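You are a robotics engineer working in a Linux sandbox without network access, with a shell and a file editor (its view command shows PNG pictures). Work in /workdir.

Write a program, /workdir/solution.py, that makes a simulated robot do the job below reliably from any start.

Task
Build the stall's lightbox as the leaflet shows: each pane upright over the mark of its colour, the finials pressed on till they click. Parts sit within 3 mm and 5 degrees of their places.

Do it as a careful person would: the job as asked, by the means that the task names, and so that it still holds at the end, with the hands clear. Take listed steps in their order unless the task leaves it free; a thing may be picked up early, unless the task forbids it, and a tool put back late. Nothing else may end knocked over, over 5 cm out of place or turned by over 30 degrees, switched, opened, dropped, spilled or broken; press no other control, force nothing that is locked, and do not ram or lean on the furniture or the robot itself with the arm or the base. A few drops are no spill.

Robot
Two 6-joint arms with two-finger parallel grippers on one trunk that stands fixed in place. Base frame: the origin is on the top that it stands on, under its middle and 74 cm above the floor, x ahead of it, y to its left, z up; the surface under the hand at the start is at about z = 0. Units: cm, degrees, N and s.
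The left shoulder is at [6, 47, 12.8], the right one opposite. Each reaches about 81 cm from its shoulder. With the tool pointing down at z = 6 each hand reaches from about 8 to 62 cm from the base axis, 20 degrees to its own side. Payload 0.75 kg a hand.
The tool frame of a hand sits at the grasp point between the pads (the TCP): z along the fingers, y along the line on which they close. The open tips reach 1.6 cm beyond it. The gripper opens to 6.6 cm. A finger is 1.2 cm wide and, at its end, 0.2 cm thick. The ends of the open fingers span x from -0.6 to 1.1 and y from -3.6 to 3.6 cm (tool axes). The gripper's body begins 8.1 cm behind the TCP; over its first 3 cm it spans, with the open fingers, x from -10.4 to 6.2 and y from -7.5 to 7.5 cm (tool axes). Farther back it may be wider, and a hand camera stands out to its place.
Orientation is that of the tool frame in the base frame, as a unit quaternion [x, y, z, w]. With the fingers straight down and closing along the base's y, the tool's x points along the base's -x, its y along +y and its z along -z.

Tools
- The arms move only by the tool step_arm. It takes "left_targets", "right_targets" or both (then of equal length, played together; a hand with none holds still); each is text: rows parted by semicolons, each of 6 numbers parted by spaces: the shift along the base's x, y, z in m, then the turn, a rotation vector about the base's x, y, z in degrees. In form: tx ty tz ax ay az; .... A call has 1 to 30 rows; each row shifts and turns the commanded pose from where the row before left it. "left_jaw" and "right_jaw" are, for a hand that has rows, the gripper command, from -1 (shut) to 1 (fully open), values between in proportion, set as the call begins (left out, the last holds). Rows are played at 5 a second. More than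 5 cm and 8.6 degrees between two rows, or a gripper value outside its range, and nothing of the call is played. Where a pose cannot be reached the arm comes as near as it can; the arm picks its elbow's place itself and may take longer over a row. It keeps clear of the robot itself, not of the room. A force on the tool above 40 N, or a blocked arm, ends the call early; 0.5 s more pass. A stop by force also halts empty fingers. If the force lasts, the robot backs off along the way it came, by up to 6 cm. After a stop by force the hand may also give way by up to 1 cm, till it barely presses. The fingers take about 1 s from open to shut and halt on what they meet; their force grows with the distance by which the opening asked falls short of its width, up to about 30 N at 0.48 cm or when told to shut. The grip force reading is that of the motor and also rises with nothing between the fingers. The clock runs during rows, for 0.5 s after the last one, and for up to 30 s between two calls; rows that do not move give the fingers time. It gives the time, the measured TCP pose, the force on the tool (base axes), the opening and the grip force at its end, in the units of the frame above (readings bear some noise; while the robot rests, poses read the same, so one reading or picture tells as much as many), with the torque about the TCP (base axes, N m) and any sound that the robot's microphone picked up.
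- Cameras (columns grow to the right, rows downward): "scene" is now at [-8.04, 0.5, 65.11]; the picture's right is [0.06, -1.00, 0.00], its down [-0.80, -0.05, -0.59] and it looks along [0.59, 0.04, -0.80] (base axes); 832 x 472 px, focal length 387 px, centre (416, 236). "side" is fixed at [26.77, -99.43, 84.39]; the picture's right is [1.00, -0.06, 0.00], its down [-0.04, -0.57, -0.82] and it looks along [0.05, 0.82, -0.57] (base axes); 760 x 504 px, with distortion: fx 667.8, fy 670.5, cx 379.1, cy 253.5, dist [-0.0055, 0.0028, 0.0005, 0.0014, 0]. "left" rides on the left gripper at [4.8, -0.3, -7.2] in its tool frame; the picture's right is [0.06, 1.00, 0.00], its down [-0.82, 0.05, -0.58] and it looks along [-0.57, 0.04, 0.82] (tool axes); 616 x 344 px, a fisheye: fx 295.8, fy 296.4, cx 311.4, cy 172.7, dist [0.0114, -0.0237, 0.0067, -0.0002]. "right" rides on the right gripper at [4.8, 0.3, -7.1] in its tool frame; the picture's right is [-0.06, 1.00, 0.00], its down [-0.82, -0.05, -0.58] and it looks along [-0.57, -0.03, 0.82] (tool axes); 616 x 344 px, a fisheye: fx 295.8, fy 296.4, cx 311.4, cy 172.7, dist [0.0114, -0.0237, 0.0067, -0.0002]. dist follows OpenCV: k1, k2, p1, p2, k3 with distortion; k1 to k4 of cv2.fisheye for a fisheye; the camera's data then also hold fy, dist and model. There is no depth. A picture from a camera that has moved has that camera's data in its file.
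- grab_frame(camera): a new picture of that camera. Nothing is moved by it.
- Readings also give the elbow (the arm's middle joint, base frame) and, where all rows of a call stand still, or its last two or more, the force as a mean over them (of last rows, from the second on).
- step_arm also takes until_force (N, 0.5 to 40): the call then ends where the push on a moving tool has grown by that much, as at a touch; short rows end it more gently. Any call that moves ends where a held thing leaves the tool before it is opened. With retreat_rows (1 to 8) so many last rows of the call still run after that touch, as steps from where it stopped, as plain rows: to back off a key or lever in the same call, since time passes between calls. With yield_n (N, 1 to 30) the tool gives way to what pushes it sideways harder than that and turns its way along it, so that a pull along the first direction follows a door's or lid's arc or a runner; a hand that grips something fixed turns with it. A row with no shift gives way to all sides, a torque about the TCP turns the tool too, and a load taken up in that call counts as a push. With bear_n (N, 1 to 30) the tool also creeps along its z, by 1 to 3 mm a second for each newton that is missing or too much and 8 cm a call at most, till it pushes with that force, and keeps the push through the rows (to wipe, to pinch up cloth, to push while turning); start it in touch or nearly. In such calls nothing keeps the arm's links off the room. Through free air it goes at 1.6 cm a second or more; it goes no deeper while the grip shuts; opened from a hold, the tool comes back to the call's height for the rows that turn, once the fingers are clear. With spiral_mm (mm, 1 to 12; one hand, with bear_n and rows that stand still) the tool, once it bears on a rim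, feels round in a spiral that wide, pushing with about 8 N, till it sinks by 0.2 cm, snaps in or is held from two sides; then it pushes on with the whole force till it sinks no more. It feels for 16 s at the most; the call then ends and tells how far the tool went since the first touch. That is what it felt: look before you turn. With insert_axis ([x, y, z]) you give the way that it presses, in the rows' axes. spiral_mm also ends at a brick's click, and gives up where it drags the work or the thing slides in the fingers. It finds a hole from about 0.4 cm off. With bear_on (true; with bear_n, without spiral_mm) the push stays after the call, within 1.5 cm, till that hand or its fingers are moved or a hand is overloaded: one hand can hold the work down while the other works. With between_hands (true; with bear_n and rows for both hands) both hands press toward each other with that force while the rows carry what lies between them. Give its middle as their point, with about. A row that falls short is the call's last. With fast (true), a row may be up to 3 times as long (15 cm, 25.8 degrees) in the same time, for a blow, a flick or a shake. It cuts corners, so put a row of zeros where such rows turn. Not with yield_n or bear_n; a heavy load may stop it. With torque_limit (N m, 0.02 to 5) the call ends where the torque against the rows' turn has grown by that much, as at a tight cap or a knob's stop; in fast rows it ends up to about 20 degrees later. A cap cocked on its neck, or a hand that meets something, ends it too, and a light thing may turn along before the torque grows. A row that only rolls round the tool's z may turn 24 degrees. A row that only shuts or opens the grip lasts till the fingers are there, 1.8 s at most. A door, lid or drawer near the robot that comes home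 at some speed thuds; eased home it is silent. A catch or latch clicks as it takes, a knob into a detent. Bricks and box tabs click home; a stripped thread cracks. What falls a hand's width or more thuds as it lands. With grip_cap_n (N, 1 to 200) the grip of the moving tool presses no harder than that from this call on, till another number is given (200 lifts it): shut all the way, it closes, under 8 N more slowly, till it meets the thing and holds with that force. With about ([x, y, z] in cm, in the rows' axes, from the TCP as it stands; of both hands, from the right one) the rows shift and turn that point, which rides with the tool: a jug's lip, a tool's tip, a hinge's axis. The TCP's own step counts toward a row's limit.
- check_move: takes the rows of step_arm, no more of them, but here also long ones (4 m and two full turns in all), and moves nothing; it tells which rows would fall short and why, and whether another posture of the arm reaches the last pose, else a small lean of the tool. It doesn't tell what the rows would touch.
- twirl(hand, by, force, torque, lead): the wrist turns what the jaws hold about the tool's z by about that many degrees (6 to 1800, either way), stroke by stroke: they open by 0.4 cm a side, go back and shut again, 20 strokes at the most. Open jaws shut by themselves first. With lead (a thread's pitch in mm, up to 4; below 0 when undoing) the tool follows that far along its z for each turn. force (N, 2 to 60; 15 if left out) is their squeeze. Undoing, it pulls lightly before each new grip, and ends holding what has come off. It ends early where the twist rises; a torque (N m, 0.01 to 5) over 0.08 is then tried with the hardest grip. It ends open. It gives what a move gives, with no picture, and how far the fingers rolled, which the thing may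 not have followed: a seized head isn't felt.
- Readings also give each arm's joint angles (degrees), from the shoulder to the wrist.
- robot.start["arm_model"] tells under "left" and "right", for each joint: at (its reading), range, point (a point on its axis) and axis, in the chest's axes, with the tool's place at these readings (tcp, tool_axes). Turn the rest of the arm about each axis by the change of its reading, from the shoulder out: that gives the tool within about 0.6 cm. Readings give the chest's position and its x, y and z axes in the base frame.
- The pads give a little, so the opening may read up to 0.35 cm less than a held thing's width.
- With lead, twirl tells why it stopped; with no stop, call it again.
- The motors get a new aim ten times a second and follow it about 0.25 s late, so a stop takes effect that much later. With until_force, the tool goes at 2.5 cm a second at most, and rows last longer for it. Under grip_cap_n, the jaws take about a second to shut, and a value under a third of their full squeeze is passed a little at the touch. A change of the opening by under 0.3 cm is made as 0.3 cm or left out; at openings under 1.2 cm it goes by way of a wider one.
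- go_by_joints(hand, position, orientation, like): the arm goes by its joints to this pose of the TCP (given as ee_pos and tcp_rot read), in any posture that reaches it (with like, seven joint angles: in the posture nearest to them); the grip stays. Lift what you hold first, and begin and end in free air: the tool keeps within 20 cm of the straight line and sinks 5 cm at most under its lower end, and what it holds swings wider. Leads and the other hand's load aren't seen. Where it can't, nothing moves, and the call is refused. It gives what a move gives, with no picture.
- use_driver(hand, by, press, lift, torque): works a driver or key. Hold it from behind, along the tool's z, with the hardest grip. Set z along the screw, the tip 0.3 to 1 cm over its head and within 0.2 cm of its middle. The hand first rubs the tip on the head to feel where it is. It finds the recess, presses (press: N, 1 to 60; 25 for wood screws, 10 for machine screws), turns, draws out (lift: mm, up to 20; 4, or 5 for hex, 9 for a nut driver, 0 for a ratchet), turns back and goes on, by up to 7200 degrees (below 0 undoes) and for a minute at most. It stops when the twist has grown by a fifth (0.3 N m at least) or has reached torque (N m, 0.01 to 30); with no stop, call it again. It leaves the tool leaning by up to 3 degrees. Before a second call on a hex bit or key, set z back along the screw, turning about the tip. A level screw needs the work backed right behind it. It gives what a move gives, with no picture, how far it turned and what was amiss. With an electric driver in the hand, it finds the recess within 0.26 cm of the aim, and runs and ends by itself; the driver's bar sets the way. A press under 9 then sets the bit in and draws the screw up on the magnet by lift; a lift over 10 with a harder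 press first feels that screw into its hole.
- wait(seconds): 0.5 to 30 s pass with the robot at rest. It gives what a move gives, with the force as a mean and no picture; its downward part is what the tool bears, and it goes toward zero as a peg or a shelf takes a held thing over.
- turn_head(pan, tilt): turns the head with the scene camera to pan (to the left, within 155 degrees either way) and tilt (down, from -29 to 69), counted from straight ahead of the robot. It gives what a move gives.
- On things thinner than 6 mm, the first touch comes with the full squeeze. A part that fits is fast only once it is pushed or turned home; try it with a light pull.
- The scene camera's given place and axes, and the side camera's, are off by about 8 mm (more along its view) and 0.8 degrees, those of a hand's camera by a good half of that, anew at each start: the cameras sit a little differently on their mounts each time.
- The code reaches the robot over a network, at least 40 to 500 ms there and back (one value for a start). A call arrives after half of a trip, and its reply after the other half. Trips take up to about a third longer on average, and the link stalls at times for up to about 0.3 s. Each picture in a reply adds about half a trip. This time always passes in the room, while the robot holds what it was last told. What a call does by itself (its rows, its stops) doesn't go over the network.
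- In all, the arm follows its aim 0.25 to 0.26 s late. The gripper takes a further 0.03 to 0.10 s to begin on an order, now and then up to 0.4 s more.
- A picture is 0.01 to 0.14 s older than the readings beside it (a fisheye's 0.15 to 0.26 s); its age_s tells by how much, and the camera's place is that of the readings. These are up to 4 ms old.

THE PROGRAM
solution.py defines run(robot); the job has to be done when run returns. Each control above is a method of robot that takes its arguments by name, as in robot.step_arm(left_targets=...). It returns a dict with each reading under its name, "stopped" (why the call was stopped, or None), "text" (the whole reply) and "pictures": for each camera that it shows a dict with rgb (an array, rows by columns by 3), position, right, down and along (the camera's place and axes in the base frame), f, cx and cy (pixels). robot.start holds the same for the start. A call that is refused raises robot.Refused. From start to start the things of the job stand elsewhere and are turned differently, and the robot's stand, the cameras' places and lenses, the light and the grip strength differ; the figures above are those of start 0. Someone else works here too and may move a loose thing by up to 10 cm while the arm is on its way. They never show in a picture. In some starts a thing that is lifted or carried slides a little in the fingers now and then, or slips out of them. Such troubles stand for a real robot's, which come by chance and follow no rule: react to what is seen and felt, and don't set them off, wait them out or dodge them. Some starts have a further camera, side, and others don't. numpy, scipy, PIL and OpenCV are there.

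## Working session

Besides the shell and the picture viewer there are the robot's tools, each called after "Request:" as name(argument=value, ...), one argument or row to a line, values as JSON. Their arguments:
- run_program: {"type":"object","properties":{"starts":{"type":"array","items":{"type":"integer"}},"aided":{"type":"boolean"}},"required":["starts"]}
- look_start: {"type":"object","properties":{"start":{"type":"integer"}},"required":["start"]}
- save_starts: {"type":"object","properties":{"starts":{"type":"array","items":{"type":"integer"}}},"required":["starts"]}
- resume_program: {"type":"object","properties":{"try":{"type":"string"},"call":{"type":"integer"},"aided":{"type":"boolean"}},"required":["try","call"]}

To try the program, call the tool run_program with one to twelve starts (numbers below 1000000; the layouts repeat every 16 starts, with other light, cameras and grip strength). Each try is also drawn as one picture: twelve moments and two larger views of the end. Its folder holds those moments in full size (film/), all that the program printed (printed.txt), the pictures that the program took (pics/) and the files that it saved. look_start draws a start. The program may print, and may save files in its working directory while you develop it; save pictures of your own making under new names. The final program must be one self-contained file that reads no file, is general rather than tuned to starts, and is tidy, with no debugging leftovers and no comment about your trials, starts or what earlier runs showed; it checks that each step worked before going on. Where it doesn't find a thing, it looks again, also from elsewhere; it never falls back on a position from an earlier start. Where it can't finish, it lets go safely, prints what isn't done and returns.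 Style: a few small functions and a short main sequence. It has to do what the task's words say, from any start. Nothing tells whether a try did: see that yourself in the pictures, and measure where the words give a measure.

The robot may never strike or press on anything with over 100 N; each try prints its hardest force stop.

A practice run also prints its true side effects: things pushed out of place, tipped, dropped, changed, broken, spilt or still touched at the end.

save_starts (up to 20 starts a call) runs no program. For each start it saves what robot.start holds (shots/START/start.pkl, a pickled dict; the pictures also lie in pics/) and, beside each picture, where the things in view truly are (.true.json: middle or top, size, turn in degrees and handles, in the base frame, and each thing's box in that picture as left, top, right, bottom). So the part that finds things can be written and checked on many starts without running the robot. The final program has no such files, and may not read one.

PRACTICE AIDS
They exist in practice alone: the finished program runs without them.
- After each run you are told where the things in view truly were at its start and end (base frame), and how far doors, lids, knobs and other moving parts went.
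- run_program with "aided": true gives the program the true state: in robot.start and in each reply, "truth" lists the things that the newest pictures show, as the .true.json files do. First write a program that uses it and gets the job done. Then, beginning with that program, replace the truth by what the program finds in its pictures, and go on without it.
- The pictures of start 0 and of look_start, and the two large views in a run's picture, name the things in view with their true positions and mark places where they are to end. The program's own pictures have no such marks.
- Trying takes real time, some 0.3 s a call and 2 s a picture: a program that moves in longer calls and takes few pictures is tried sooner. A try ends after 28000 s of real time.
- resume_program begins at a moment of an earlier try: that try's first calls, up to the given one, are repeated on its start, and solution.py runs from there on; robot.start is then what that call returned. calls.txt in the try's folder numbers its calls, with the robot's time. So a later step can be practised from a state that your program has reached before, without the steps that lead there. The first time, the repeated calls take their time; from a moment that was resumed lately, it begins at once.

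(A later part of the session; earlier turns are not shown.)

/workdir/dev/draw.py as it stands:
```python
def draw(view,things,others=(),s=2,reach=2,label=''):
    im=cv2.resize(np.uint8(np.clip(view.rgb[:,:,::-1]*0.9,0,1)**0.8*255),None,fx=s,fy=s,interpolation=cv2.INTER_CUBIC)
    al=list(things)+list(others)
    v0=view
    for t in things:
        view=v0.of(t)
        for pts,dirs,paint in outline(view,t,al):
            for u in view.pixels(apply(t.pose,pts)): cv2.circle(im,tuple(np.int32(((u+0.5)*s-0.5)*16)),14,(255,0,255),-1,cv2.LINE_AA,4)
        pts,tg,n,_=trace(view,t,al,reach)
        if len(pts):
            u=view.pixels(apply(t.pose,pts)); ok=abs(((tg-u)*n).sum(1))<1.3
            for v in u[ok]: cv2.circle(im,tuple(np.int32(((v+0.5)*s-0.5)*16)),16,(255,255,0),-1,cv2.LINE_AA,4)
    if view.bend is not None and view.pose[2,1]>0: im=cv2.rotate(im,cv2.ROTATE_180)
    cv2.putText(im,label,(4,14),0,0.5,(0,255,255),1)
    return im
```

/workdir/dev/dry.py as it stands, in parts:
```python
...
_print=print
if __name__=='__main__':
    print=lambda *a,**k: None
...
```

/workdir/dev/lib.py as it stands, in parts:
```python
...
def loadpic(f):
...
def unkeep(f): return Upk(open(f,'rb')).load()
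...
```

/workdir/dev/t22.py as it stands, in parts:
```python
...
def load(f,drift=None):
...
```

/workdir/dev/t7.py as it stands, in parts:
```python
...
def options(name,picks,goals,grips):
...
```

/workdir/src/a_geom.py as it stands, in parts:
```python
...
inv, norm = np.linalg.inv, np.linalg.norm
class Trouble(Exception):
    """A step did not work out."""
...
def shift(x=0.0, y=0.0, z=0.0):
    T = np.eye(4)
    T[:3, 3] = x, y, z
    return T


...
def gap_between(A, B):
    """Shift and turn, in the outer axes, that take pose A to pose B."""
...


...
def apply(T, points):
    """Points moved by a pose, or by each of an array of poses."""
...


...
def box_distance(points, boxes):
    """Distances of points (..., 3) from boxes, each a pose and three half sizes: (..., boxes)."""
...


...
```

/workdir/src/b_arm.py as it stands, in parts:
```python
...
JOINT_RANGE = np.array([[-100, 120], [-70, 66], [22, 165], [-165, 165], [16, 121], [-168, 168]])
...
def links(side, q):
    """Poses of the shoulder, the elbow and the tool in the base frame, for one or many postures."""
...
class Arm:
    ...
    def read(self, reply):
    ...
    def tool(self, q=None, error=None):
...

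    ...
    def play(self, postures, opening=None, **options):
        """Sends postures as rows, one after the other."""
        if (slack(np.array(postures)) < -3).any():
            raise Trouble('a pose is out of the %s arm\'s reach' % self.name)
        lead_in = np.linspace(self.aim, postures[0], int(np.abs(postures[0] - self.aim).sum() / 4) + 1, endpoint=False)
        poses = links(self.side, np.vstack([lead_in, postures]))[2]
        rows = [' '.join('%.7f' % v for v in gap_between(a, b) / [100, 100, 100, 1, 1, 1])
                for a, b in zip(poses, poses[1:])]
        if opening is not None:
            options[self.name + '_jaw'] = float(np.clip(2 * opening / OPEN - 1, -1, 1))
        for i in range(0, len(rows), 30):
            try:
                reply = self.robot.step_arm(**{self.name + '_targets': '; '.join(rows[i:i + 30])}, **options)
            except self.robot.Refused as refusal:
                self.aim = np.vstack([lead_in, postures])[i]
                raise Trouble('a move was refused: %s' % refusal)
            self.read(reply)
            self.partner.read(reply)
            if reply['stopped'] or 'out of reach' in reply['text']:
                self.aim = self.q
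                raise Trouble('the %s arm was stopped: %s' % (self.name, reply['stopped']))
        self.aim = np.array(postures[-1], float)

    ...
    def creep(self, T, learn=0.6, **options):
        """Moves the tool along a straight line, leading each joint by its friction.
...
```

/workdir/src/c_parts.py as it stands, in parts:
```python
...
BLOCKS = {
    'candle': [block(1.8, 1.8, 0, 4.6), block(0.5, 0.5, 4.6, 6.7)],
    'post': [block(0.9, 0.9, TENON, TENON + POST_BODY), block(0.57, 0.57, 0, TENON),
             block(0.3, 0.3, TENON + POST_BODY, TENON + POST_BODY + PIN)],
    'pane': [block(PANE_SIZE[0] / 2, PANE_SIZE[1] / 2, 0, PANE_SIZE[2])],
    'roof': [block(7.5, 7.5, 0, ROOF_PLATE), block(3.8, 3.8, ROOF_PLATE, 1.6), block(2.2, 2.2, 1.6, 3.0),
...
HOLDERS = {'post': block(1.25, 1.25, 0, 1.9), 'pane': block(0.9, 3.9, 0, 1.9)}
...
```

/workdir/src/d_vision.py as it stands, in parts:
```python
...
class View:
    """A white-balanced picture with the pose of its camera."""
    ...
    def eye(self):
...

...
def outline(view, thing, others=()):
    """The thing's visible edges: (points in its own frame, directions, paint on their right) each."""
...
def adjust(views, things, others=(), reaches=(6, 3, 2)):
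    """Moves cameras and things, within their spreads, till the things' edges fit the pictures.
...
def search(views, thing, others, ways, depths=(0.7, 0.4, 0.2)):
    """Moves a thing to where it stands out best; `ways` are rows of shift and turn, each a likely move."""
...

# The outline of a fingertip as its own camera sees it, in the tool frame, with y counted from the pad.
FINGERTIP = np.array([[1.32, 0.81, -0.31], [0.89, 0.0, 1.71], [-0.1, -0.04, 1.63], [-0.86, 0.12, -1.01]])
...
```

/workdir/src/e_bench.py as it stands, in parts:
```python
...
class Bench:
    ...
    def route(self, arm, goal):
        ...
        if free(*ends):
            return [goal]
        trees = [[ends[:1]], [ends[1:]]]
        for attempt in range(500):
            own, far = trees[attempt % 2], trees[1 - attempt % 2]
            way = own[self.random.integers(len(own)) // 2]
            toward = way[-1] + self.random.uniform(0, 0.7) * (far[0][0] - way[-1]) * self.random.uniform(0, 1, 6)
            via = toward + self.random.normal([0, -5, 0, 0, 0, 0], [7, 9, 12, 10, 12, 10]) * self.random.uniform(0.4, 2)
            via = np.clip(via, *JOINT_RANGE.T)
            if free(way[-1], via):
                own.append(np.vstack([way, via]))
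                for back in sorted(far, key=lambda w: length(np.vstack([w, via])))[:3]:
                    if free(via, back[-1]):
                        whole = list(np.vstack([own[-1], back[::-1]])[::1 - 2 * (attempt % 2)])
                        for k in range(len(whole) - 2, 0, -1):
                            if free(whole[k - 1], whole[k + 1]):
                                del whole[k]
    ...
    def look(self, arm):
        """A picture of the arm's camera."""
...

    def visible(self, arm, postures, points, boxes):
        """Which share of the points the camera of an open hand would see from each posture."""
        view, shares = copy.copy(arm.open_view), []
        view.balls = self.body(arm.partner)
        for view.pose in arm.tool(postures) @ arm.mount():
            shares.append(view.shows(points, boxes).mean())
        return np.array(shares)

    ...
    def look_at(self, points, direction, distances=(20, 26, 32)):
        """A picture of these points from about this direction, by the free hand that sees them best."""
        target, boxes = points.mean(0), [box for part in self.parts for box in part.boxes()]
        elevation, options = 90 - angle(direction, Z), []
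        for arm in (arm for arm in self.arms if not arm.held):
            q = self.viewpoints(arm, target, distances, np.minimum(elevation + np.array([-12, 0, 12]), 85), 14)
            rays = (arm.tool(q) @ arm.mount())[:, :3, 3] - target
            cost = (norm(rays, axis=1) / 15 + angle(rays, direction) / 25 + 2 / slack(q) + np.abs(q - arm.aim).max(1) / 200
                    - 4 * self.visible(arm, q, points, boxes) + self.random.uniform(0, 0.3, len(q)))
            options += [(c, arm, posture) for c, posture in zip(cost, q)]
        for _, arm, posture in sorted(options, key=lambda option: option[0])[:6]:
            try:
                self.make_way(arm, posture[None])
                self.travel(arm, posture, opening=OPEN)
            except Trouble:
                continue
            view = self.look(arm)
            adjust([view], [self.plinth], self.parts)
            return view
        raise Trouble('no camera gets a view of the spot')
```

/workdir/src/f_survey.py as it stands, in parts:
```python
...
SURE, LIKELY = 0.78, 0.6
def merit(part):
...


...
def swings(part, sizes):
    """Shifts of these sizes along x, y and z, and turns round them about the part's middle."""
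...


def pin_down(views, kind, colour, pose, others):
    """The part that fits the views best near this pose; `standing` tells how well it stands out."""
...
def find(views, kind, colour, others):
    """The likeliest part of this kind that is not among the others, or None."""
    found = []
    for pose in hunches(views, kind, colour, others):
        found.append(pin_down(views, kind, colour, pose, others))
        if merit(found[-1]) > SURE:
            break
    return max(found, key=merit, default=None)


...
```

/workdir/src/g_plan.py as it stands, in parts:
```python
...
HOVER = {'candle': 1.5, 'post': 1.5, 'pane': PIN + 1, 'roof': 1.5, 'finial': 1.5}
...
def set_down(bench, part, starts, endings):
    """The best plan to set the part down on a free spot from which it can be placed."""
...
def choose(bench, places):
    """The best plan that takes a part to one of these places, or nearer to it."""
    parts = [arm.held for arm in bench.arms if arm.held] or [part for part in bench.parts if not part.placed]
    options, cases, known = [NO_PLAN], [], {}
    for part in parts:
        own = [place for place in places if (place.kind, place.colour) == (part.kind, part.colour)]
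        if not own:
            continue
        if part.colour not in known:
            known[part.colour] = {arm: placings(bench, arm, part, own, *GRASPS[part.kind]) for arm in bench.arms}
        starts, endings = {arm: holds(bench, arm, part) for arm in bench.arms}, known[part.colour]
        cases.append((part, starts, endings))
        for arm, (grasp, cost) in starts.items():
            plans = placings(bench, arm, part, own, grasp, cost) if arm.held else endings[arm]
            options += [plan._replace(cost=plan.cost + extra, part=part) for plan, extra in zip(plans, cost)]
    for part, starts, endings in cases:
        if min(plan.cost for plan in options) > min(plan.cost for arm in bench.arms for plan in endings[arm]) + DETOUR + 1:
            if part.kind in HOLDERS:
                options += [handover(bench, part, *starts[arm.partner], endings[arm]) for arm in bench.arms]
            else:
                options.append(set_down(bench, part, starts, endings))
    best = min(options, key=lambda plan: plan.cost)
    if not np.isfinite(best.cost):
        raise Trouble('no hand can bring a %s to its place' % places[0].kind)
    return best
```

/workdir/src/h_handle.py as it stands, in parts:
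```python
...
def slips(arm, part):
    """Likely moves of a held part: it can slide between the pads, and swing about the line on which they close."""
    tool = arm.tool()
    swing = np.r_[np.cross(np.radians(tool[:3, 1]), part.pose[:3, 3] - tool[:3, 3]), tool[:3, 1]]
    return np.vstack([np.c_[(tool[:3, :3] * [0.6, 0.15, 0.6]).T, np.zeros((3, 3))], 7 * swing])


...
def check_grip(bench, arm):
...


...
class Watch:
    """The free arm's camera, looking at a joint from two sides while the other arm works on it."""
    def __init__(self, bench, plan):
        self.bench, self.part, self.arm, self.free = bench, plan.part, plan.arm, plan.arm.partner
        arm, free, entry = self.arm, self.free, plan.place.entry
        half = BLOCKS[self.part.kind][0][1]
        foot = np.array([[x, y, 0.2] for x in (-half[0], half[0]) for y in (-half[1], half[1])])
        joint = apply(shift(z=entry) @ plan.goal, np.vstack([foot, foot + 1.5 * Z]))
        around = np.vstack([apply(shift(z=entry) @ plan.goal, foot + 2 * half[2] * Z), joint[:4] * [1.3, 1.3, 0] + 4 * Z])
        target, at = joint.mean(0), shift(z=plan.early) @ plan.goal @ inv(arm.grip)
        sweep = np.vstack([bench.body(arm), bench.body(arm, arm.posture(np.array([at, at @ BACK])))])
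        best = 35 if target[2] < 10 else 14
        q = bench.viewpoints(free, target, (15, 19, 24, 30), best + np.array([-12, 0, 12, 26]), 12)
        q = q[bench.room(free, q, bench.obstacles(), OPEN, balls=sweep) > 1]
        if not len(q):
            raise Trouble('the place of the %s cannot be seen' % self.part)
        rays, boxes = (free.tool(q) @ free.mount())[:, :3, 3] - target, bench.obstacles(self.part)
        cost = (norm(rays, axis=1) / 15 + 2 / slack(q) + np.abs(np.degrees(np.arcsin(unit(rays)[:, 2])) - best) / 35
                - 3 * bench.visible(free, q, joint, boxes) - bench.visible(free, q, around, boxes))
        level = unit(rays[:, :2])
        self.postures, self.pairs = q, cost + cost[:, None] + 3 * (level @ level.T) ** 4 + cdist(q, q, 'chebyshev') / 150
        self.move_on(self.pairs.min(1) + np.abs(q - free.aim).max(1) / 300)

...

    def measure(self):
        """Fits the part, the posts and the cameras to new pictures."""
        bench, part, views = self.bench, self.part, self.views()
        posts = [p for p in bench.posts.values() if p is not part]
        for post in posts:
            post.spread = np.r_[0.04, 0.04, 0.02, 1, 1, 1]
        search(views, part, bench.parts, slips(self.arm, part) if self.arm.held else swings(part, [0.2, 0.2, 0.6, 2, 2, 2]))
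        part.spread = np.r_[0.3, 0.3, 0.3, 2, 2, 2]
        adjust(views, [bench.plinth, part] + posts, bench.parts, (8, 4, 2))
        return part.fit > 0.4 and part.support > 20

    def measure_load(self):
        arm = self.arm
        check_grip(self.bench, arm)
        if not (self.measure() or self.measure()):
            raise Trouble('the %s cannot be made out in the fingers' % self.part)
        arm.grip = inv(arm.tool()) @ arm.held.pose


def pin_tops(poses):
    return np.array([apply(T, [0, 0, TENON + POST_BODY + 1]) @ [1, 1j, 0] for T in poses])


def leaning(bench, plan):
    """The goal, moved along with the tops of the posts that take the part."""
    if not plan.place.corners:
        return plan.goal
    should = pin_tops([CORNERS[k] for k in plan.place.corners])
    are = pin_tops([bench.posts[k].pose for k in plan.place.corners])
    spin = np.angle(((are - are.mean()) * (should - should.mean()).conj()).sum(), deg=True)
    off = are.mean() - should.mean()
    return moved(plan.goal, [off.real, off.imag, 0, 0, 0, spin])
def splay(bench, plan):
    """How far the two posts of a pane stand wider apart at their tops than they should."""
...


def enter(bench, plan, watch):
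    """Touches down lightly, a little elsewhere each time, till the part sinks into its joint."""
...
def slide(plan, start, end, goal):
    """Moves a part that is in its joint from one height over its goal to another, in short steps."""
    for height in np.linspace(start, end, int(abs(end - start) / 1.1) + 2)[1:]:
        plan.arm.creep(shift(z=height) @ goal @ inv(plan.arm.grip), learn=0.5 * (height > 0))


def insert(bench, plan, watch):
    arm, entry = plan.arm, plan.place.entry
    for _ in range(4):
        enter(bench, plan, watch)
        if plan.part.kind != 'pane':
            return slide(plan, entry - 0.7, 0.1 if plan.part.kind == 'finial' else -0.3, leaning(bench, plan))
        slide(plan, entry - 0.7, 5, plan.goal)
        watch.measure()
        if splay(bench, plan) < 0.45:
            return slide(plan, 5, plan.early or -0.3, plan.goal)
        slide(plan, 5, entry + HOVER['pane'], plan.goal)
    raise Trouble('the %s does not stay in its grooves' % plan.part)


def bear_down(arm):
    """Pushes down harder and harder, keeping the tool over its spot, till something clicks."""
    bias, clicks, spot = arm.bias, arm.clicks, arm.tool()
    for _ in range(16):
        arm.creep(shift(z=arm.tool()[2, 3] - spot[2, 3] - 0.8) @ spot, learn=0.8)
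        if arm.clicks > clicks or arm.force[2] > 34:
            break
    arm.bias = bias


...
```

View /workdir/v.png

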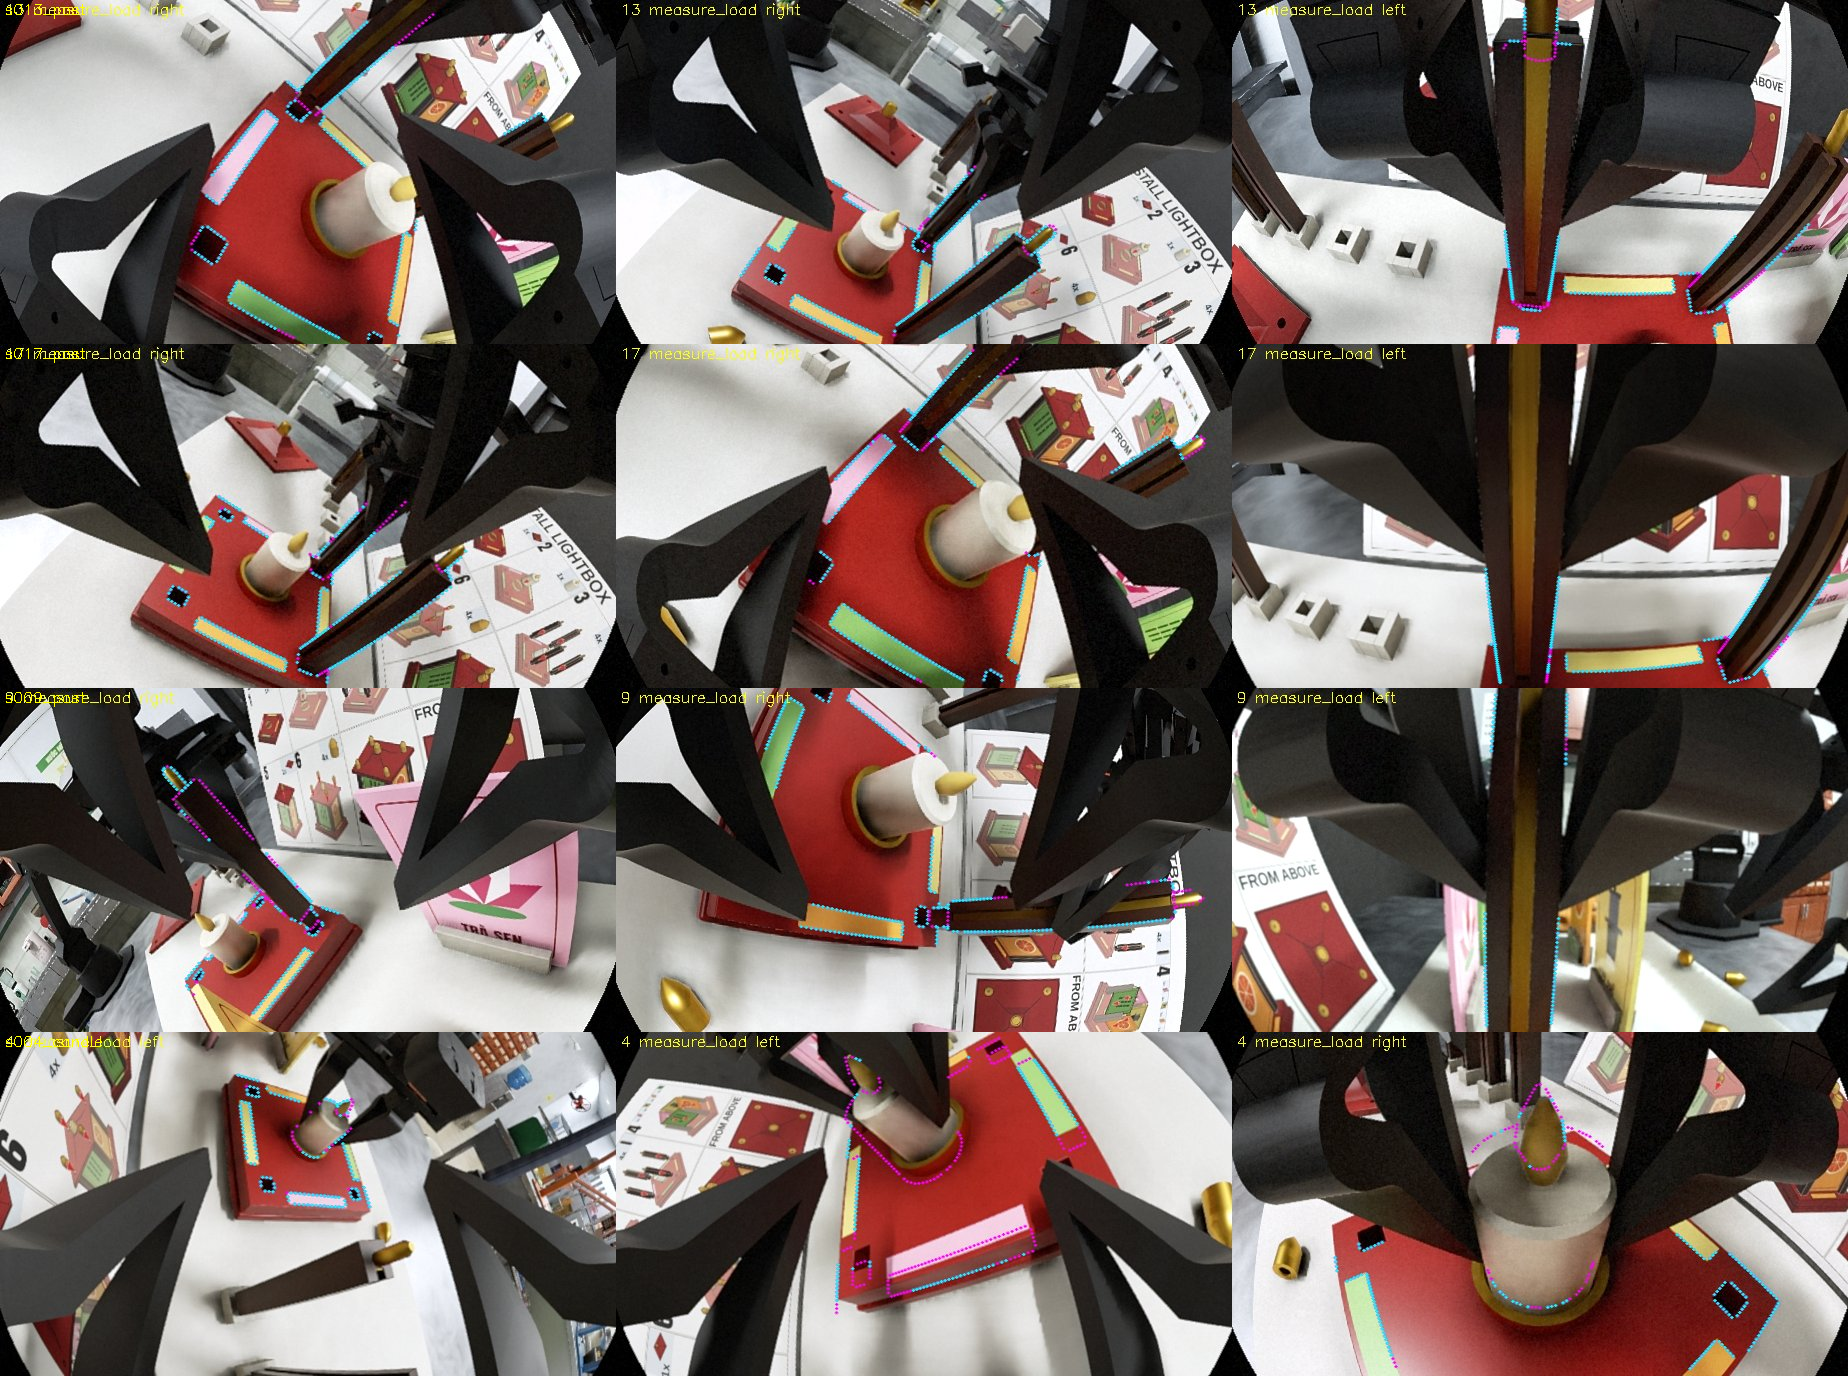

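```bash
cd /workdir; cat >> dev/lib.py <<'EOF'
def revive(views,folder):
    for v in views:
        w=View(loadpic('%s/pics/%s.png'%(folder,v.tag)),v.pose,v.spread); v.rgb=w.rgb; v.maps={}
    return views
def vload(f):
    b,tr,C,(vs,things,before)=unkeep(f); revive(vs,os.path.dirname(f)); return b,tr,C,vs,things,before
EOF
cat > dev/t34.py <<'EOF'
exec(open('/workdir/dev/lib.py').read())
for d in sys.argv[1:]:
  for f in sorted(glob.glob('/workdir/runs/%s/v*.pkl'%d))[:14]:
    b,tr,C,(vs,things,before)=unkeep(f); o=[]
    if len(vs)<2: continue
    for v in vs:
        g=gap_between(v.pose,v.fitted); c=apply(inv(v.pose),[0,0,4]); j=json.load(open('%s/pics/%s.json'%(os.path.dirname(f),v.tag)))
        o.append('%s %.2f/%.1f at%.2f'%(v.tag,norm(g[:3]),norm(g[3:]),norm(apply(v.fitted,c)-[0,0,4])))
    print(f[-24:],' | '.join(o), vs[1].arm.q.round())
  print([ (a.name,a.error.round(1)) for a in b.arms])
EOF
python3 dev/t34.py 029_start34 029_start32; sed -n 84,97p runs/029_start34/calls.txt
```

```text
84 207.1 s step_arm
85 207.1 s grab_frame
86 207.2 s grab_frame
87 208.5 s step_arm
88 209.4 s step_arm
89 210.4 s step_arm
90 211.3 s step_arm
91 212.5 s step_arm
92 212.5 s grab_frame
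93 219.9 s step_arm
94 221.1 s step_arm
95 221.1 s grab_frame
96 221.2 s grab_frame
97 221.5 s grab_frameTraceback (most recent call last):
  File "/workdir/dev/t34.py", line 7, in <module>
    g=gap_between(v.pose,v.fitted); c=apply(inv(v.pose),[0,0,4]); j=json.load(open('%s/pics/%s.json'%(os.path.dirname(f),v.tag)))
                                                                              ~~~~^^^^^^^^^^^^^^^^^^^^^^^^^^^^^^^^^^^^^^^^^^^^^^
FileNotFoundError: [Errno 2] No such file or directory: '/workdir/runs/029_start34/pics/075_left.json'
```

```bash
cd /workdir; ls runs/029_start34/pics | grep png | tr '\n' ' '; ls runs/029_start34/pics | wc -l; grep grab runs/029_start34/calls.txt | awk '{printf $1" "}'; tail -3 runs/029_start34/calls.txt
```

```text
000_left.png 000_right.png 000_scene.png 000_side.png 005_scene.png 007_left.png 010_left.png 012_left.png 014_left.png 017_left.png 019_left.png 023_right.png 026_right.png 028_right.png 031_right.png 035_left.png 037_left.png 040_left.png 042_left.png 045_right.png 047_right.png 049_right.png 052_right.png 056_scene.png 059_left.png 062_left.png 065_right.png 068_left.png 071_left.png 074_right.png 078_right.png 080_right.png 083_right.png 086_right.png 095_left.png 098_left.png 099_right.png 105_left.png 108_left.png 109_right.png 115_left.png 119_left.png 120_right.png 121_left.png 125_left.png 126_right.png 131_left.png 135_left.png 136_right.png 139_left.png 151_right.png 153_right.png 154_left.png 161_right.png 163_right.png 164_left.png 170_right.png 173_right.png 174_left.png 180_right.png 182_right.png 183_left.png 187_left.png 196_right.png 198_right.png 199_left.png 204_right.png 207_right.png 208_left.png 215_right.png 217_right.png 218_left.png 226_right.png 228_right.png 229_left.png 235_right.png 237_right.png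 238_left.png 245_right.png 247_right.png 248_left.png 162
4 6 8 10 12 14 16 19 21 23 25 28 30 32 34 36 38 40 42 45 47 49 51 53 55 57 60 62 64 66 74 76 77 83 85 86 92 95 96 97 100 101 106 109 110 113 123 125 126 132 134 135 141 143 144 150 152 153 156 164 166 167 172 174 175 182 184 185 192 194 195 201 203 204 210 212 213 213 423.1 s grab_frame
214 427.9 s step_arm
215 432.9 s step_arm
```

```bash
cd /workdir; python3 - <<'EOF'
s=open('dev/lib.py').read()
i=s.index('def revive(')
s=s[:i]+'''def picfile(folder,tag):
    grabs=[int(l.split()[0]) for l in open(folder+'/calls.txt') if 'grab_frame' in l]
    pics=[f for f in sorted(glob.glob(folder+'/pics/*.png'),key=lambda f:int(f.split('/')[-1].split('_')[0])) if '/000_' not in f]
    n=int(tag.split('_')[0])-1; f=pics[grabs.index(n)-len(grabs)]
    assert f.endswith(tag.split('_')[1]+'.png'),(f,tag); return f
def revive(views,folder):
    for v in views:
        w=View(loadpic(picfile(folder,v.tag)),v.pose,v.spread); v.rgb=w.rgb; v.maps={}
    return views
def vload(f):
    b,tr,C,(vs,things,before)=unkeep(f); revive(vs,os.path.dirname(f)); return b,tr,C,vs,things,before
'''
open('dev/lib.py','w').write(s)
s=open('dev/t34.py').read()
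s=s.replace("; j=json.load(open('%s/pics/%s.json'%(os.path.dirname(f),v.tag)))","")
open('dev/t34.py','w').write(s)
EOF
python3 dev/t34.py 029_start34 029_start32; sed -n 14,22p runs/029_start34/printed.txt | cut -c1-100; grep -n "#9[0-9]" runs/029_start34/printed.txt | cut -c1-250
```

```text
_start34/v002_candle.pkl 075_left 0.54/1.0 at0.64 | 077_left 0.30/2.1 at0.44 | 078_right 0.33/0.2 at0.33 [ 42.  20. 122. 124.  43.  -8.]
_start34/v003_candle.pkl 084_left 0.26/1.4 at0.61 | 086_left 0.14/0.9 at0.38 | 087_right 0.27/0.3 at0.31 [ 20.  51.  43.  70.  97. 116.]
_start34/v004_candle.pkl 093_left 0.21/1.2 at0.40 | 096_left 0.31/1.8 at0.38 | 097_right 0.29/0.2 at0.31 [ 43.  20. 122. 124.  43.  -9.]
_start34/v005_candle.pkl 098_left 0.23/1.3 at0.54 | 101_left 0.22/0.9 at0.31 | 102_right 0.29/0.1 at0.31 [ 20.  51.  42.  71.  97. 116.]
_start34/v006_candle.pkl 107_left 0.30/1.1 at0.44 | 110_left 0.62/1.0 at0.43 | 111_right 0.26/0.2 at0.26 [ 43.  20. 122. 124.  44.  -9.]
29_start34/v008_post.pkl 124_right 0.30/0.3 at0.31 | 126_right 0.14/0.9 at0.14 | 127_left 0.28/0.2 at0.30 [ 74.  21. 103. -66.  71.   7.]
29_start34/v009_post.pkl 133_right 0.17/0.1 at0.20 | 135_right 0.66/0.6 at0.87 | 136_left 0.26/0.1 at0.27 [ 31.  14.  85.  17.  75. -68.]
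29_start34/v010_post.pkl 142_right 0.39/0.2 at0.40 | 144_right 0.17/0.3 at0.18 | 145_left 0.33/0.2 at0.36 [ 75.  22. 104. -66.  71.   8.]
29_start34/v011_post.pkl 151_right 0.17/0.2 at0.21 | 153_right 0.56/0.4 at0.69 | 154_left 0.14/0.4 at0.19 [ 31.  14.  84.  17.  75. -68.]
29_start34/v013_post.pkl 165_right 0.27/0.7 at0.30 | 167_right 0.34/0.5 at0.34 | 168_left 0.22/0.9 at0.29 [  79.   34.   94.  -87.   64. -100.]
29_start34/v014_post.pkl 173_right 0.20/0.1 at0.17 | 175_right 0.19/0.8 at0.34 | 176_left 0.22/0.8 at0.26 [ 54.  -6. 116. -17.  34. -44.]
[('left', array([-0.6,  0.3, -0.2, -1.1,  2. ,  1. , -0.3, -0.3,  1.2, -0. ,  0.2,  0.5,  0.5,  1.5, -0. ,  0.1,  0.1, -0. ])), ('right', array([ 0.3,  0.4, -0.6,  0.2, -2.7,  1.9,  0.2, -0.1, -0. ,  0.2, -0.2, -0.3,  0. ,  1.9, -0.1,  0. ,  0.1, -0.2]))]
_start32/v002_candle.pkl 070_left 0.08/0.3 at0.13 | 072_left 0.06/0.4 at0.19 | 073_right 0.21/0.5 at0.19 [ 75.   9.  98. -32.  58.  65.]
_start32/v003_candle.pkl 077_left 0.16/0.1 at0.17 | 080_left 0.11/0.3 at0.15 | 081_right 0.18/0.4 at0.19 [ 38.  12. 131. 126.  43.  65.]
_start32/v004_candle.pkl 088_left 0.16/0.2 at0.18 | 091_left 0.10/0.2 at0.17 | 092_right 0.19/0.4 at0.19 [ 75.   9.  98. -32.  58.  66.]
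_start32/v005_candle.pkl 097_left 0.15/0.2 at0.18 | 100_left 0.16/0.0 at0.16 | 101_right 0.22/0.3 at0.20 [ 38.  12. 131. 126.  43.  65.]
29_start32/v007_post.pkl 116_right 0.17/0.2 at0.23 | 118_right 0.11/0.3 at0.04 | 119_left 0.22/0.2 at0.19 [ 77.  30.  87. -64.  73.   0.]
29_start32/v008_post.pkl 124_right 0.12/0.3 at0.04 | 127_right 0.15/0.1 at0.18 | 128_left 0.21/0.3 at0.18 [ 38.  20.  75.  13.  74. -59.]
29_start32/v009_post.pkl 132_right 0.14/0.2 at0.22 | 134_right 0.09/0.3 at0.06 | 135_left 0.18/0.3 at0.13 [ 77.  30.  86. -64.  73.   0.]
29_start32/v010_post.pkl 141_right 0.18/0.6 at0.04 | 143_right 0.06/0.3 at0.18 | 144_left 0.12/0.1 at0.14 [ 39.  20.  75.  13.  74. -60.]
29_start32/v012_post.pkl 155_right 0.27/0.5 at0.18 | 157_right 0.17/0.7 at0.29 | 158_left 0.14/0.2 at0.15 [  83.   46.   71.  -85.   67. -111.]
29_start32/v013_post.pkl 161_right 0.17/0.7 at0.28 | 164_right 0.06/0.3 at0.07 | 165_left 0.20/0.2 at0.20 [ 60.   3. 103. -21.  37. -38.]
29_start32/v014_post.pkl 169_right 0.12/0.5 at0.11 | 171_right 0.20/0.7 at0.29 | 172_left 0.40/1.1 at0.14 [  83.   46.   72.  -84.   66. -110.]
[('left', array([-0.1, -0.1,  0.3,  1.4, -0.5,  0.6, -0.1,  0. , -1.3, -0.2,  0.2,  0.3,  0.1, -0.1,  0. , -0. , -0.1,  0.1])), ('right', array([-0.7, -0.2, -0. ,  3.9,  0.6,  1. ,  0.3,  0.1, -0.2, -0.2, -0.1, -0.1,  0.4, -0.7, -0. ,  0.1,  0.1, -0.2]))]
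   found finial None 1.05 finial true [  5.  -24.1   1.6] yaw 80 tilt 89 | est-true [-0.1   0.21  0.
   found finial None 1.04 finial true [-12.2 -27.5   1.6] yaw 38 tilt 89 | est-true [ 0.07  0.09 -0.
   found finial None 0.80 finial true [  5.  -24.1   1.6] yaw 80 tilt 89 | est-true [-0.71  0.29  0.
   found candle None 0.59 candle true [-15.8  -1.4   4.2] yaw -91 tilt 0 | est-true [ 31.13 -13.7   
   found candle None 0.93 candle true [-15.8  -1.4   4.2] yaw -91 tilt 0 | est-true [ 0.1  -0.   -0.
   grooves 2 post true [ 8.5 33.   9. ] yaw -180 tilt 0 | est-true [-0.1   0.16 -0.12] yaw 180.0 til
   #58 t=142  ['right hand out of reach, approached as far as the arm can: row 24 (row 24: the arm i
   grooves 2 post true [ 8.5 27.   9. ] yaw 90 tilt 0 | est-true [ 0.28 -0.   -0.22] yaw 89.8 tilt 1
   grooves 1 post true [ 8.5 21.   9. ] yaw -180 tilt 0 | est-true [ 0.06 -0.14 -0.14] yaw 174.2 til
28: [4] #96 measure_load candle true [0.  0.  7.3] yaw -30 tilt 0 | est-true [-0.    0.11  0.36] yaw 60.2 tilt 5.5 fit 0.24/49 moved [ 0.07  0.36  0.05  1.29 -1.62  0.17]
```

```bash
cd /workdir; python3 - <<'EOF'
s=open('src/d_vision.py').read()
s=s.replace('''# The outline of a fingertip''','''class Building(Plinth):
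    """The plinth and the parts that are on it, as one target."""

    def __init__(self, parts):
        self.parts = parts

    def edges(self, view):
        pieces = [(*edge[:3], [box for part in self.parts for box in part.boxes()]) for edge in super().edges(view)]
        for part in self.parts:
            around = self.boxes() + [box for other in self.parts if other is not part for box in other.boxes()]
            pieces += [(apply(part.pose, starts), apply(part.pose, ends), paint, boxes + around)
                       for starts, ends, paint, boxes in part.edges(view)]
        return pieces


# The outline of a fingertip''')
open('src/d_vision.py','w').write(s)

s=open('src/e_bench.py').read()
s=s.replace("via = np.clip(via, *JOINT_RANGE.T)","via = np.clip(via, JOINT_RANGE[:, 0] + [3, 3, 12, 3, 3, 3], JOINT_RANGE[:, 1] - 3)")
s=s.replace('''    def visible(self''','''    def align(self, view):
        """Shifts a view till what has been built stands out best in it."""
        building = Building([part for part in self.parts if part.placed])
        loose = [part for part in self.parts if not part.placed]
        if sum(len(points) for points, _, _ in outline(view, building, loose)) > 60:
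            search([view], building, loose, np.eye(3, 6) * 0.35, (0.4, 0.25))
            view.pose = inv(building.pose) @ view.pose

    def visible(self''')
s=s.replace("""            view = self.look(arm)
            adjust([view], [self.plinth], self.parts)""","""            view = self.look(arm)
            self.align(view)
            adjust([view], [self.plinth], self.parts)""")
open('src/e_bench.py','w').write(s)

s=open('src/b_arm.py').read()
s=s.replace("""            if reply['stopped'] or 'out of reach' in reply['text']:
""","""            if reply['stopped'] or np.abs(self.q - plan[min(i + 30, len(rows))]).max() > 3 and 'out of reach' in reply['text']:
""")
s=s.replace("""        poses = links(self.side, np.vstack([lead_in, postures]))[2]
""","""        plan = np.vstack([lead_in, postures])
        poses = links(self.side, plan)[2]
""")
s=s.replace("self.aim = np.vstack([lead_in, postures])[i]","self.aim = plan[i]")
s=s.replace("(self.name, reply['stopped']))","(self.name, reply['stopped'] or 'out of reach'))")
open('src/b_arm.py','w').write(s)

s=open('src/f_survey.py').read()
s=s.replace("""        found.append(pin_down(views, kind, colour, pose, others))
        if merit(found[-1]) > SURE:
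            break
""","""        part = pin_down(views, kind, colour, pose, others)
        if box_distance(part.boxes()[0][0][:3, 3], [box for other in others for box in other.boxes()]).min() > 0.15:
            found.append(part)
            if merit(part) > SURE:
                break
""")
open('src/f_survey.py','w').write(s)

s=open('src/g_plan.py').read()
s=s.replace("""            else:
                options.append(set_down(bench, part, starts, endings))
""","""            if part.kind not in HOLDERS or part.kind == 'post' and np.isinf([plan.cost for plan in options]).all():
                options.append(set_down(bench, part, starts, endings))
""")
open('src/g_plan.py','w').write(s)

s=open('src/h_handle.py').read()
s=s.replace("tool[:3, :3] * [0.6, 0.15, 0.6]","tool[:3, :3] * [0.6, 0.25, 0.6]")
i=s.index('    def measure(self):'); j=s.index('def pin_tops')
s=s[:i]+'''    def measure(self):
        """Fits the part, the posts and the cameras to new pictures; False if the part is not made out."""
        bench, part, views = self.bench, self.part, self.views()
        for view in views:
            bench.align(view)
        ways = slips(self.arm, part) if self.arm.held else swings(part, [0.2, 0.2, 0.6, 2, 2, 1])
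        near = copy.copy(part)
        others = [other for other in bench.parts if other is not part]
        self.slipped = search(views, part, others, ways) > search(views, near, others, ways / 4) + 0.025
        if not self.slipped:
            part.pose = near.pose
        part.spread = np.r_[0.3, 0.3, 0.3 if self.slipped or self.anchor is None else 0.12, 2, 2, 0.5 if part.kind == 'post' else 2]
        posts = [p for p in bench.posts.values() if p is not part]
        for post in posts:
            post.spread = np.r_[0.04, 0.04, 0.02, 1, 1, 0.3]
        adjust(views, [bench.plinth, part] + posts, bench.parts, (6, 4, 2))
        return part.fit > 0.4 and part.support > 20

    def measure_load(self):
        """Measures the grip. Unless the part has slipped, this starts from the first result, so that errors do not add up."""
        arm = self.arm
        check_grip(self.bench, arm)
        arm.grip = arm.grip if self.anchor is None else self.anchor
        if not (self.measure() or self.measure()):
            raise Trouble('the %s cannot be made out in the fingers' % self.part)
        arm.grip = inv(arm.tool()) @ arm.held.pose
        if self.slipped or self.anchor is None:
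            self.anchor = arm.grip


'''+s[j:]
s=s.replace("""        arm, free, entry = self.arm, self.free, plan.place.entry
""","""        self.anchor, self.slipped = None, False
        arm, free, entry = self.arm, self.free, plan.place.entry
""")
s=s.replace("foot + 2 * half[2] * Z), joint","foot * 0.7 + top * Z), joint")
s=s.replace("        half = BLOCKS[self.part.kind][0][1]\n","        half, top = BLOCKS[self.part.kind][0][1], max(T[2, 3] + size[2] for T, size in BLOCKS[self.part.kind]) - 0.5\n")
i=s.index('def insert('); j=s.index('def bear_down')
s=s[:i]+'''def insert(bench, plan, watch):
    """Gets the part into its joint and down it; a pane that spreads its posts has missed a groove."""
    arm, kind, entry = plan.arm, plan.part.kind, plan.place.entry
    for _ in range(4):
        enter(bench, plan, watch)
        goal, height = leaning(bench, plan), entry - 0.7
        if kind == 'pane':
            goal, height = plan.goal, slide(plan, height, 5, plan.goal)
            watch.measure()
        if kind != 'pane' or splay(bench, plan) < 0.45:
            height = slide(plan, height, plan.early or (0.1 if kind == 'finial' else -0.3), goal)
            if height < plan.early + (0.9 if kind == 'pane' else 0.55):
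                return
        slide(plan, height, entry + HOVER[kind], goal)
    raise Trouble('the %s does not go down' % plan.part)


'''+s[j:]
s=s.replace('''in short steps."""
    for height in np.linspace(start, end, int(abs(end - start) / 1.1) + 2)[1:]:
        plan.arm.creep(shift(z=height) @ goal @ inv(plan.arm.grip), learn=0.5 * (height > 0))
''','''in short steps; returns where it got to."""
    for height in np.linspace(start, end, int(abs(end - start) / 1.1) + 2)[1:]:
        plan.arm.creep(shift(z=height) @ goal @ inv(plan.arm.grip), learn=0.5 * (height > 0))
        reached = plan.part.pose[2, 3] - goal[2, 3]
        if reached > height + 1.2:
            break
    return reached
''')
open('src/h_handle.py','w').write(s)
EOF
cat > dev/t35.py <<'EOF'
# replay measure() offline on stored views
exec(open('/workdir/dev/lib.py').read())
MID={'post':8.05,'pane':6.25,'roof':2.7,'finial':1.3,'candle':3.35}
def replay(f):
    b,tr,C,vs,things,before=vload(f)
    if len(vs)<2 or not any(isinstance(t,Plinth) for t in things): return
    part=things[1]; old=part.pose; ofit=part.fit
    for t,T in zip(things,before): t.pose=T
    arm=[a for a in b.arms if a.held is part]
    w=Watch.__new__(Watch); w.bench,w.part,w.anchor=b,part,None; w.arm=arm[0] if arm else b.arms[0]; w.views=lambda: vs
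    if arm: part.pose=arm[0].tool()@arm[0].grip
    v0=[v.pose for v in vs]; t0=time.time(); w.measure()
    c=lambda T: apply(T,[0,0,MID[part.kind]])
    t=min([np.array(t['centre'])-[C[0],C[1],0] for t in tr if part.kind in t['name']],key=lambda x:norm(x-c(old)))
    print(f[-22:],'old %.2f'%ofit,c(old)-t,'new %.2f'%part.fit,c(part.pose)-t,'slip' if w.slipped else '','plinth %.2f'%b.plinth.fit,[round(norm(gap_between(v.fitted,v.pose)[:3]),2) for v in vs],'%.1fs'%(time.time()-t0),flush=True)
    return b,vs,things
if __name__=='__main__':
    for g in sys.argv[1:]:
        for f in sorted(glob.glob('/workdir/runs/'+g)): replay(f)
EOF
python3 dev/t35.py '029_start34/v*.pkl' '029_start32/v01*.pkl'
```

```text
tart34/v002_candle.pkl old 0.46 [ 0.05 -0.02  0.11] new 0.61 [ 0.04 -0.03  0.12] slip plinth 0.99 [np.float64(0.04), np.float64(0.39), np.float64(0.02)] 0.5s
tart34/v003_candle.pkl old 0.55 [ 0.05 -0.01  0.05] new 0.58 [ 0.04 -0.02  0.08]  plinth 0.99 [np.float64(0.04), np.float64(0.11), np.float64(0.02)] 0.3s
tart34/v004_candle.pkl old 0.24 [-0.    0.11  0.36] new 0.51 [-0.   -0.04 -0.  ]  plinth 0.98 [np.float64(0.17), np.float64(0.92), np.float64(0.04)] 0.3s
tart34/v005_candle.pkl old 0.52 [ 0.04 -0.06 -0.05] new 0.47 [ 0.03 -0.05 -0.03]  plinth 0.98 [np.float64(0.02), np.float64(0.09), np.float64(0.03)] 0.3s
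tart34/v006_candle.pkl old 0.62 [ 0.1  -0.   -0.21] new 0.84 [ 0.05 -0.06 -0.08] slip plinth 0.99 [np.float64(0.11), np.float64(1.1), np.float64(0.05)] 0.3s
_start34/v008_post.pkl old 0.79 [-0.01  0.11  0.  ] new 0.78 [-0.02  0.1   0.02] slip plinth 0.97 [np.float64(0.04), np.float64(0.03), np.float64(0.02)] 0.4s
_start34/v009_post.pkl old 0.66 [ 0.03 -0.03  0.09] new 0.64 [-0.09 -0.07  0.08]  plinth 0.98 [np.float64(0.06), np.float64(0.27), np.float64(0.12)] 0.3s
_start34/v010_post.pkl old 0.71 [-0.07  0.07  0.  ] new 0.70 [-0.08  0.07  0.03]  plinth 0.97 [np.float64(0.07), np.float64(0.06), np.float64(0.01)] 0.3s
_start34/v011_post.pkl old 0.77 [-0.06  0.06 -0.04] new 0.77 [-0.1   0.04 -0.04] slip plinth 0.99 [np.float64(0.04), np.float64(0.1), np.float64(0.07)] 0.3s
_start34/v013_post.pkl old 0.84 [ 0.04 -0.05  0.12] new 0.83 [ 0.03 -0.08  0.14] slip plinth 0.96 [np.float64(0.02), np.float64(0.04), np.float64(0.06)] 0.4s
_start34/v014_post.pkl old 0.75 [ 0.11 -0.06  0.09] new 0.75 [ 0.08 -0.07  0.1 ]  plinth 0.96 [np.float64(0.03), np.float64(0.06), np.float64(0.05)] 0.4s
_start34/v015_post.pkl old 0.81 [-0.01 -0.03  0.03] new 0.81 [-0.03 -0.05  0.04]  plinth 0.96 [np.float64(0.03), np.float64(0.02), np.float64(0.04)] 0.4s
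_start34/v016_post.pkl old 0.81 [ 0.03 -0.01 -0.41] new 0.83 [ 0.03 -0.02  0.02]  plinth 0.96 [np.float64(0.01), np.float64(0.06), np.float64(0.04)] 0.4s
_start34/v017_post.pkl old 0.76 [-0.02 -0.02 -1.19] new 0.76 [-0.02 -0.02 -1.18]  plinth 0.97 [np.float64(0.02), np.float64(0.03), np.float64(0.05)] 0.4s
_start34/v018_post.pkl old 0.94 [ 0.01 -0.04 -0.07] new 0.94 [ 0.   -0.06 -0.01] slip plinth 0.97 [np.float64(0.02), np.float64(0.02), np.float64(0.09)] 0.4s
_start32/v010_post.pkl old 0.73 [-0.03  0.05 -0.04] new 0.73 [-0.04  0.04 -0.04]  plinth 0.97 [np.float64(0.01), np.float64(0.05), np.float64(0.03)] 0.3s
_start32/v012_post.pkl old 0.66 [-0.07 -0.11  0.1 ] new 0.65 [-0.07 -0.12  0.11] slip plinth 0.96 [np.float64(0.06), np.float64(0.04), np.float64(0.04)] 0.4s
_start32/v013_post.pkl old 0.70 [ 0.01 -0.13 -0.57] new 0.70 [ 0.01 -0.13 -0.57] slip plinth 0.96 [np.float64(0.03), np.float64(0.01), np.float64(0.03)] 0.4s
_start32/v014_post.pkl old 0.64 [-0.01 -0.05 -0.66] new 0.65 [-0.02 -0.06 -0.63]  plinth 0.97 [np.float64(0.13), np.float64(0.05), np.float64(0.28)] 0.4s
_start32/v015_post.pkl old 0.93 [ 0.   -0.08 -0.24] new 0.94 [-0.   -0.09 -0.15] slip plinth 0.96 [np.float64(0.02), np.float64(0.07), np.float64(0.19)] 0.4s
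```

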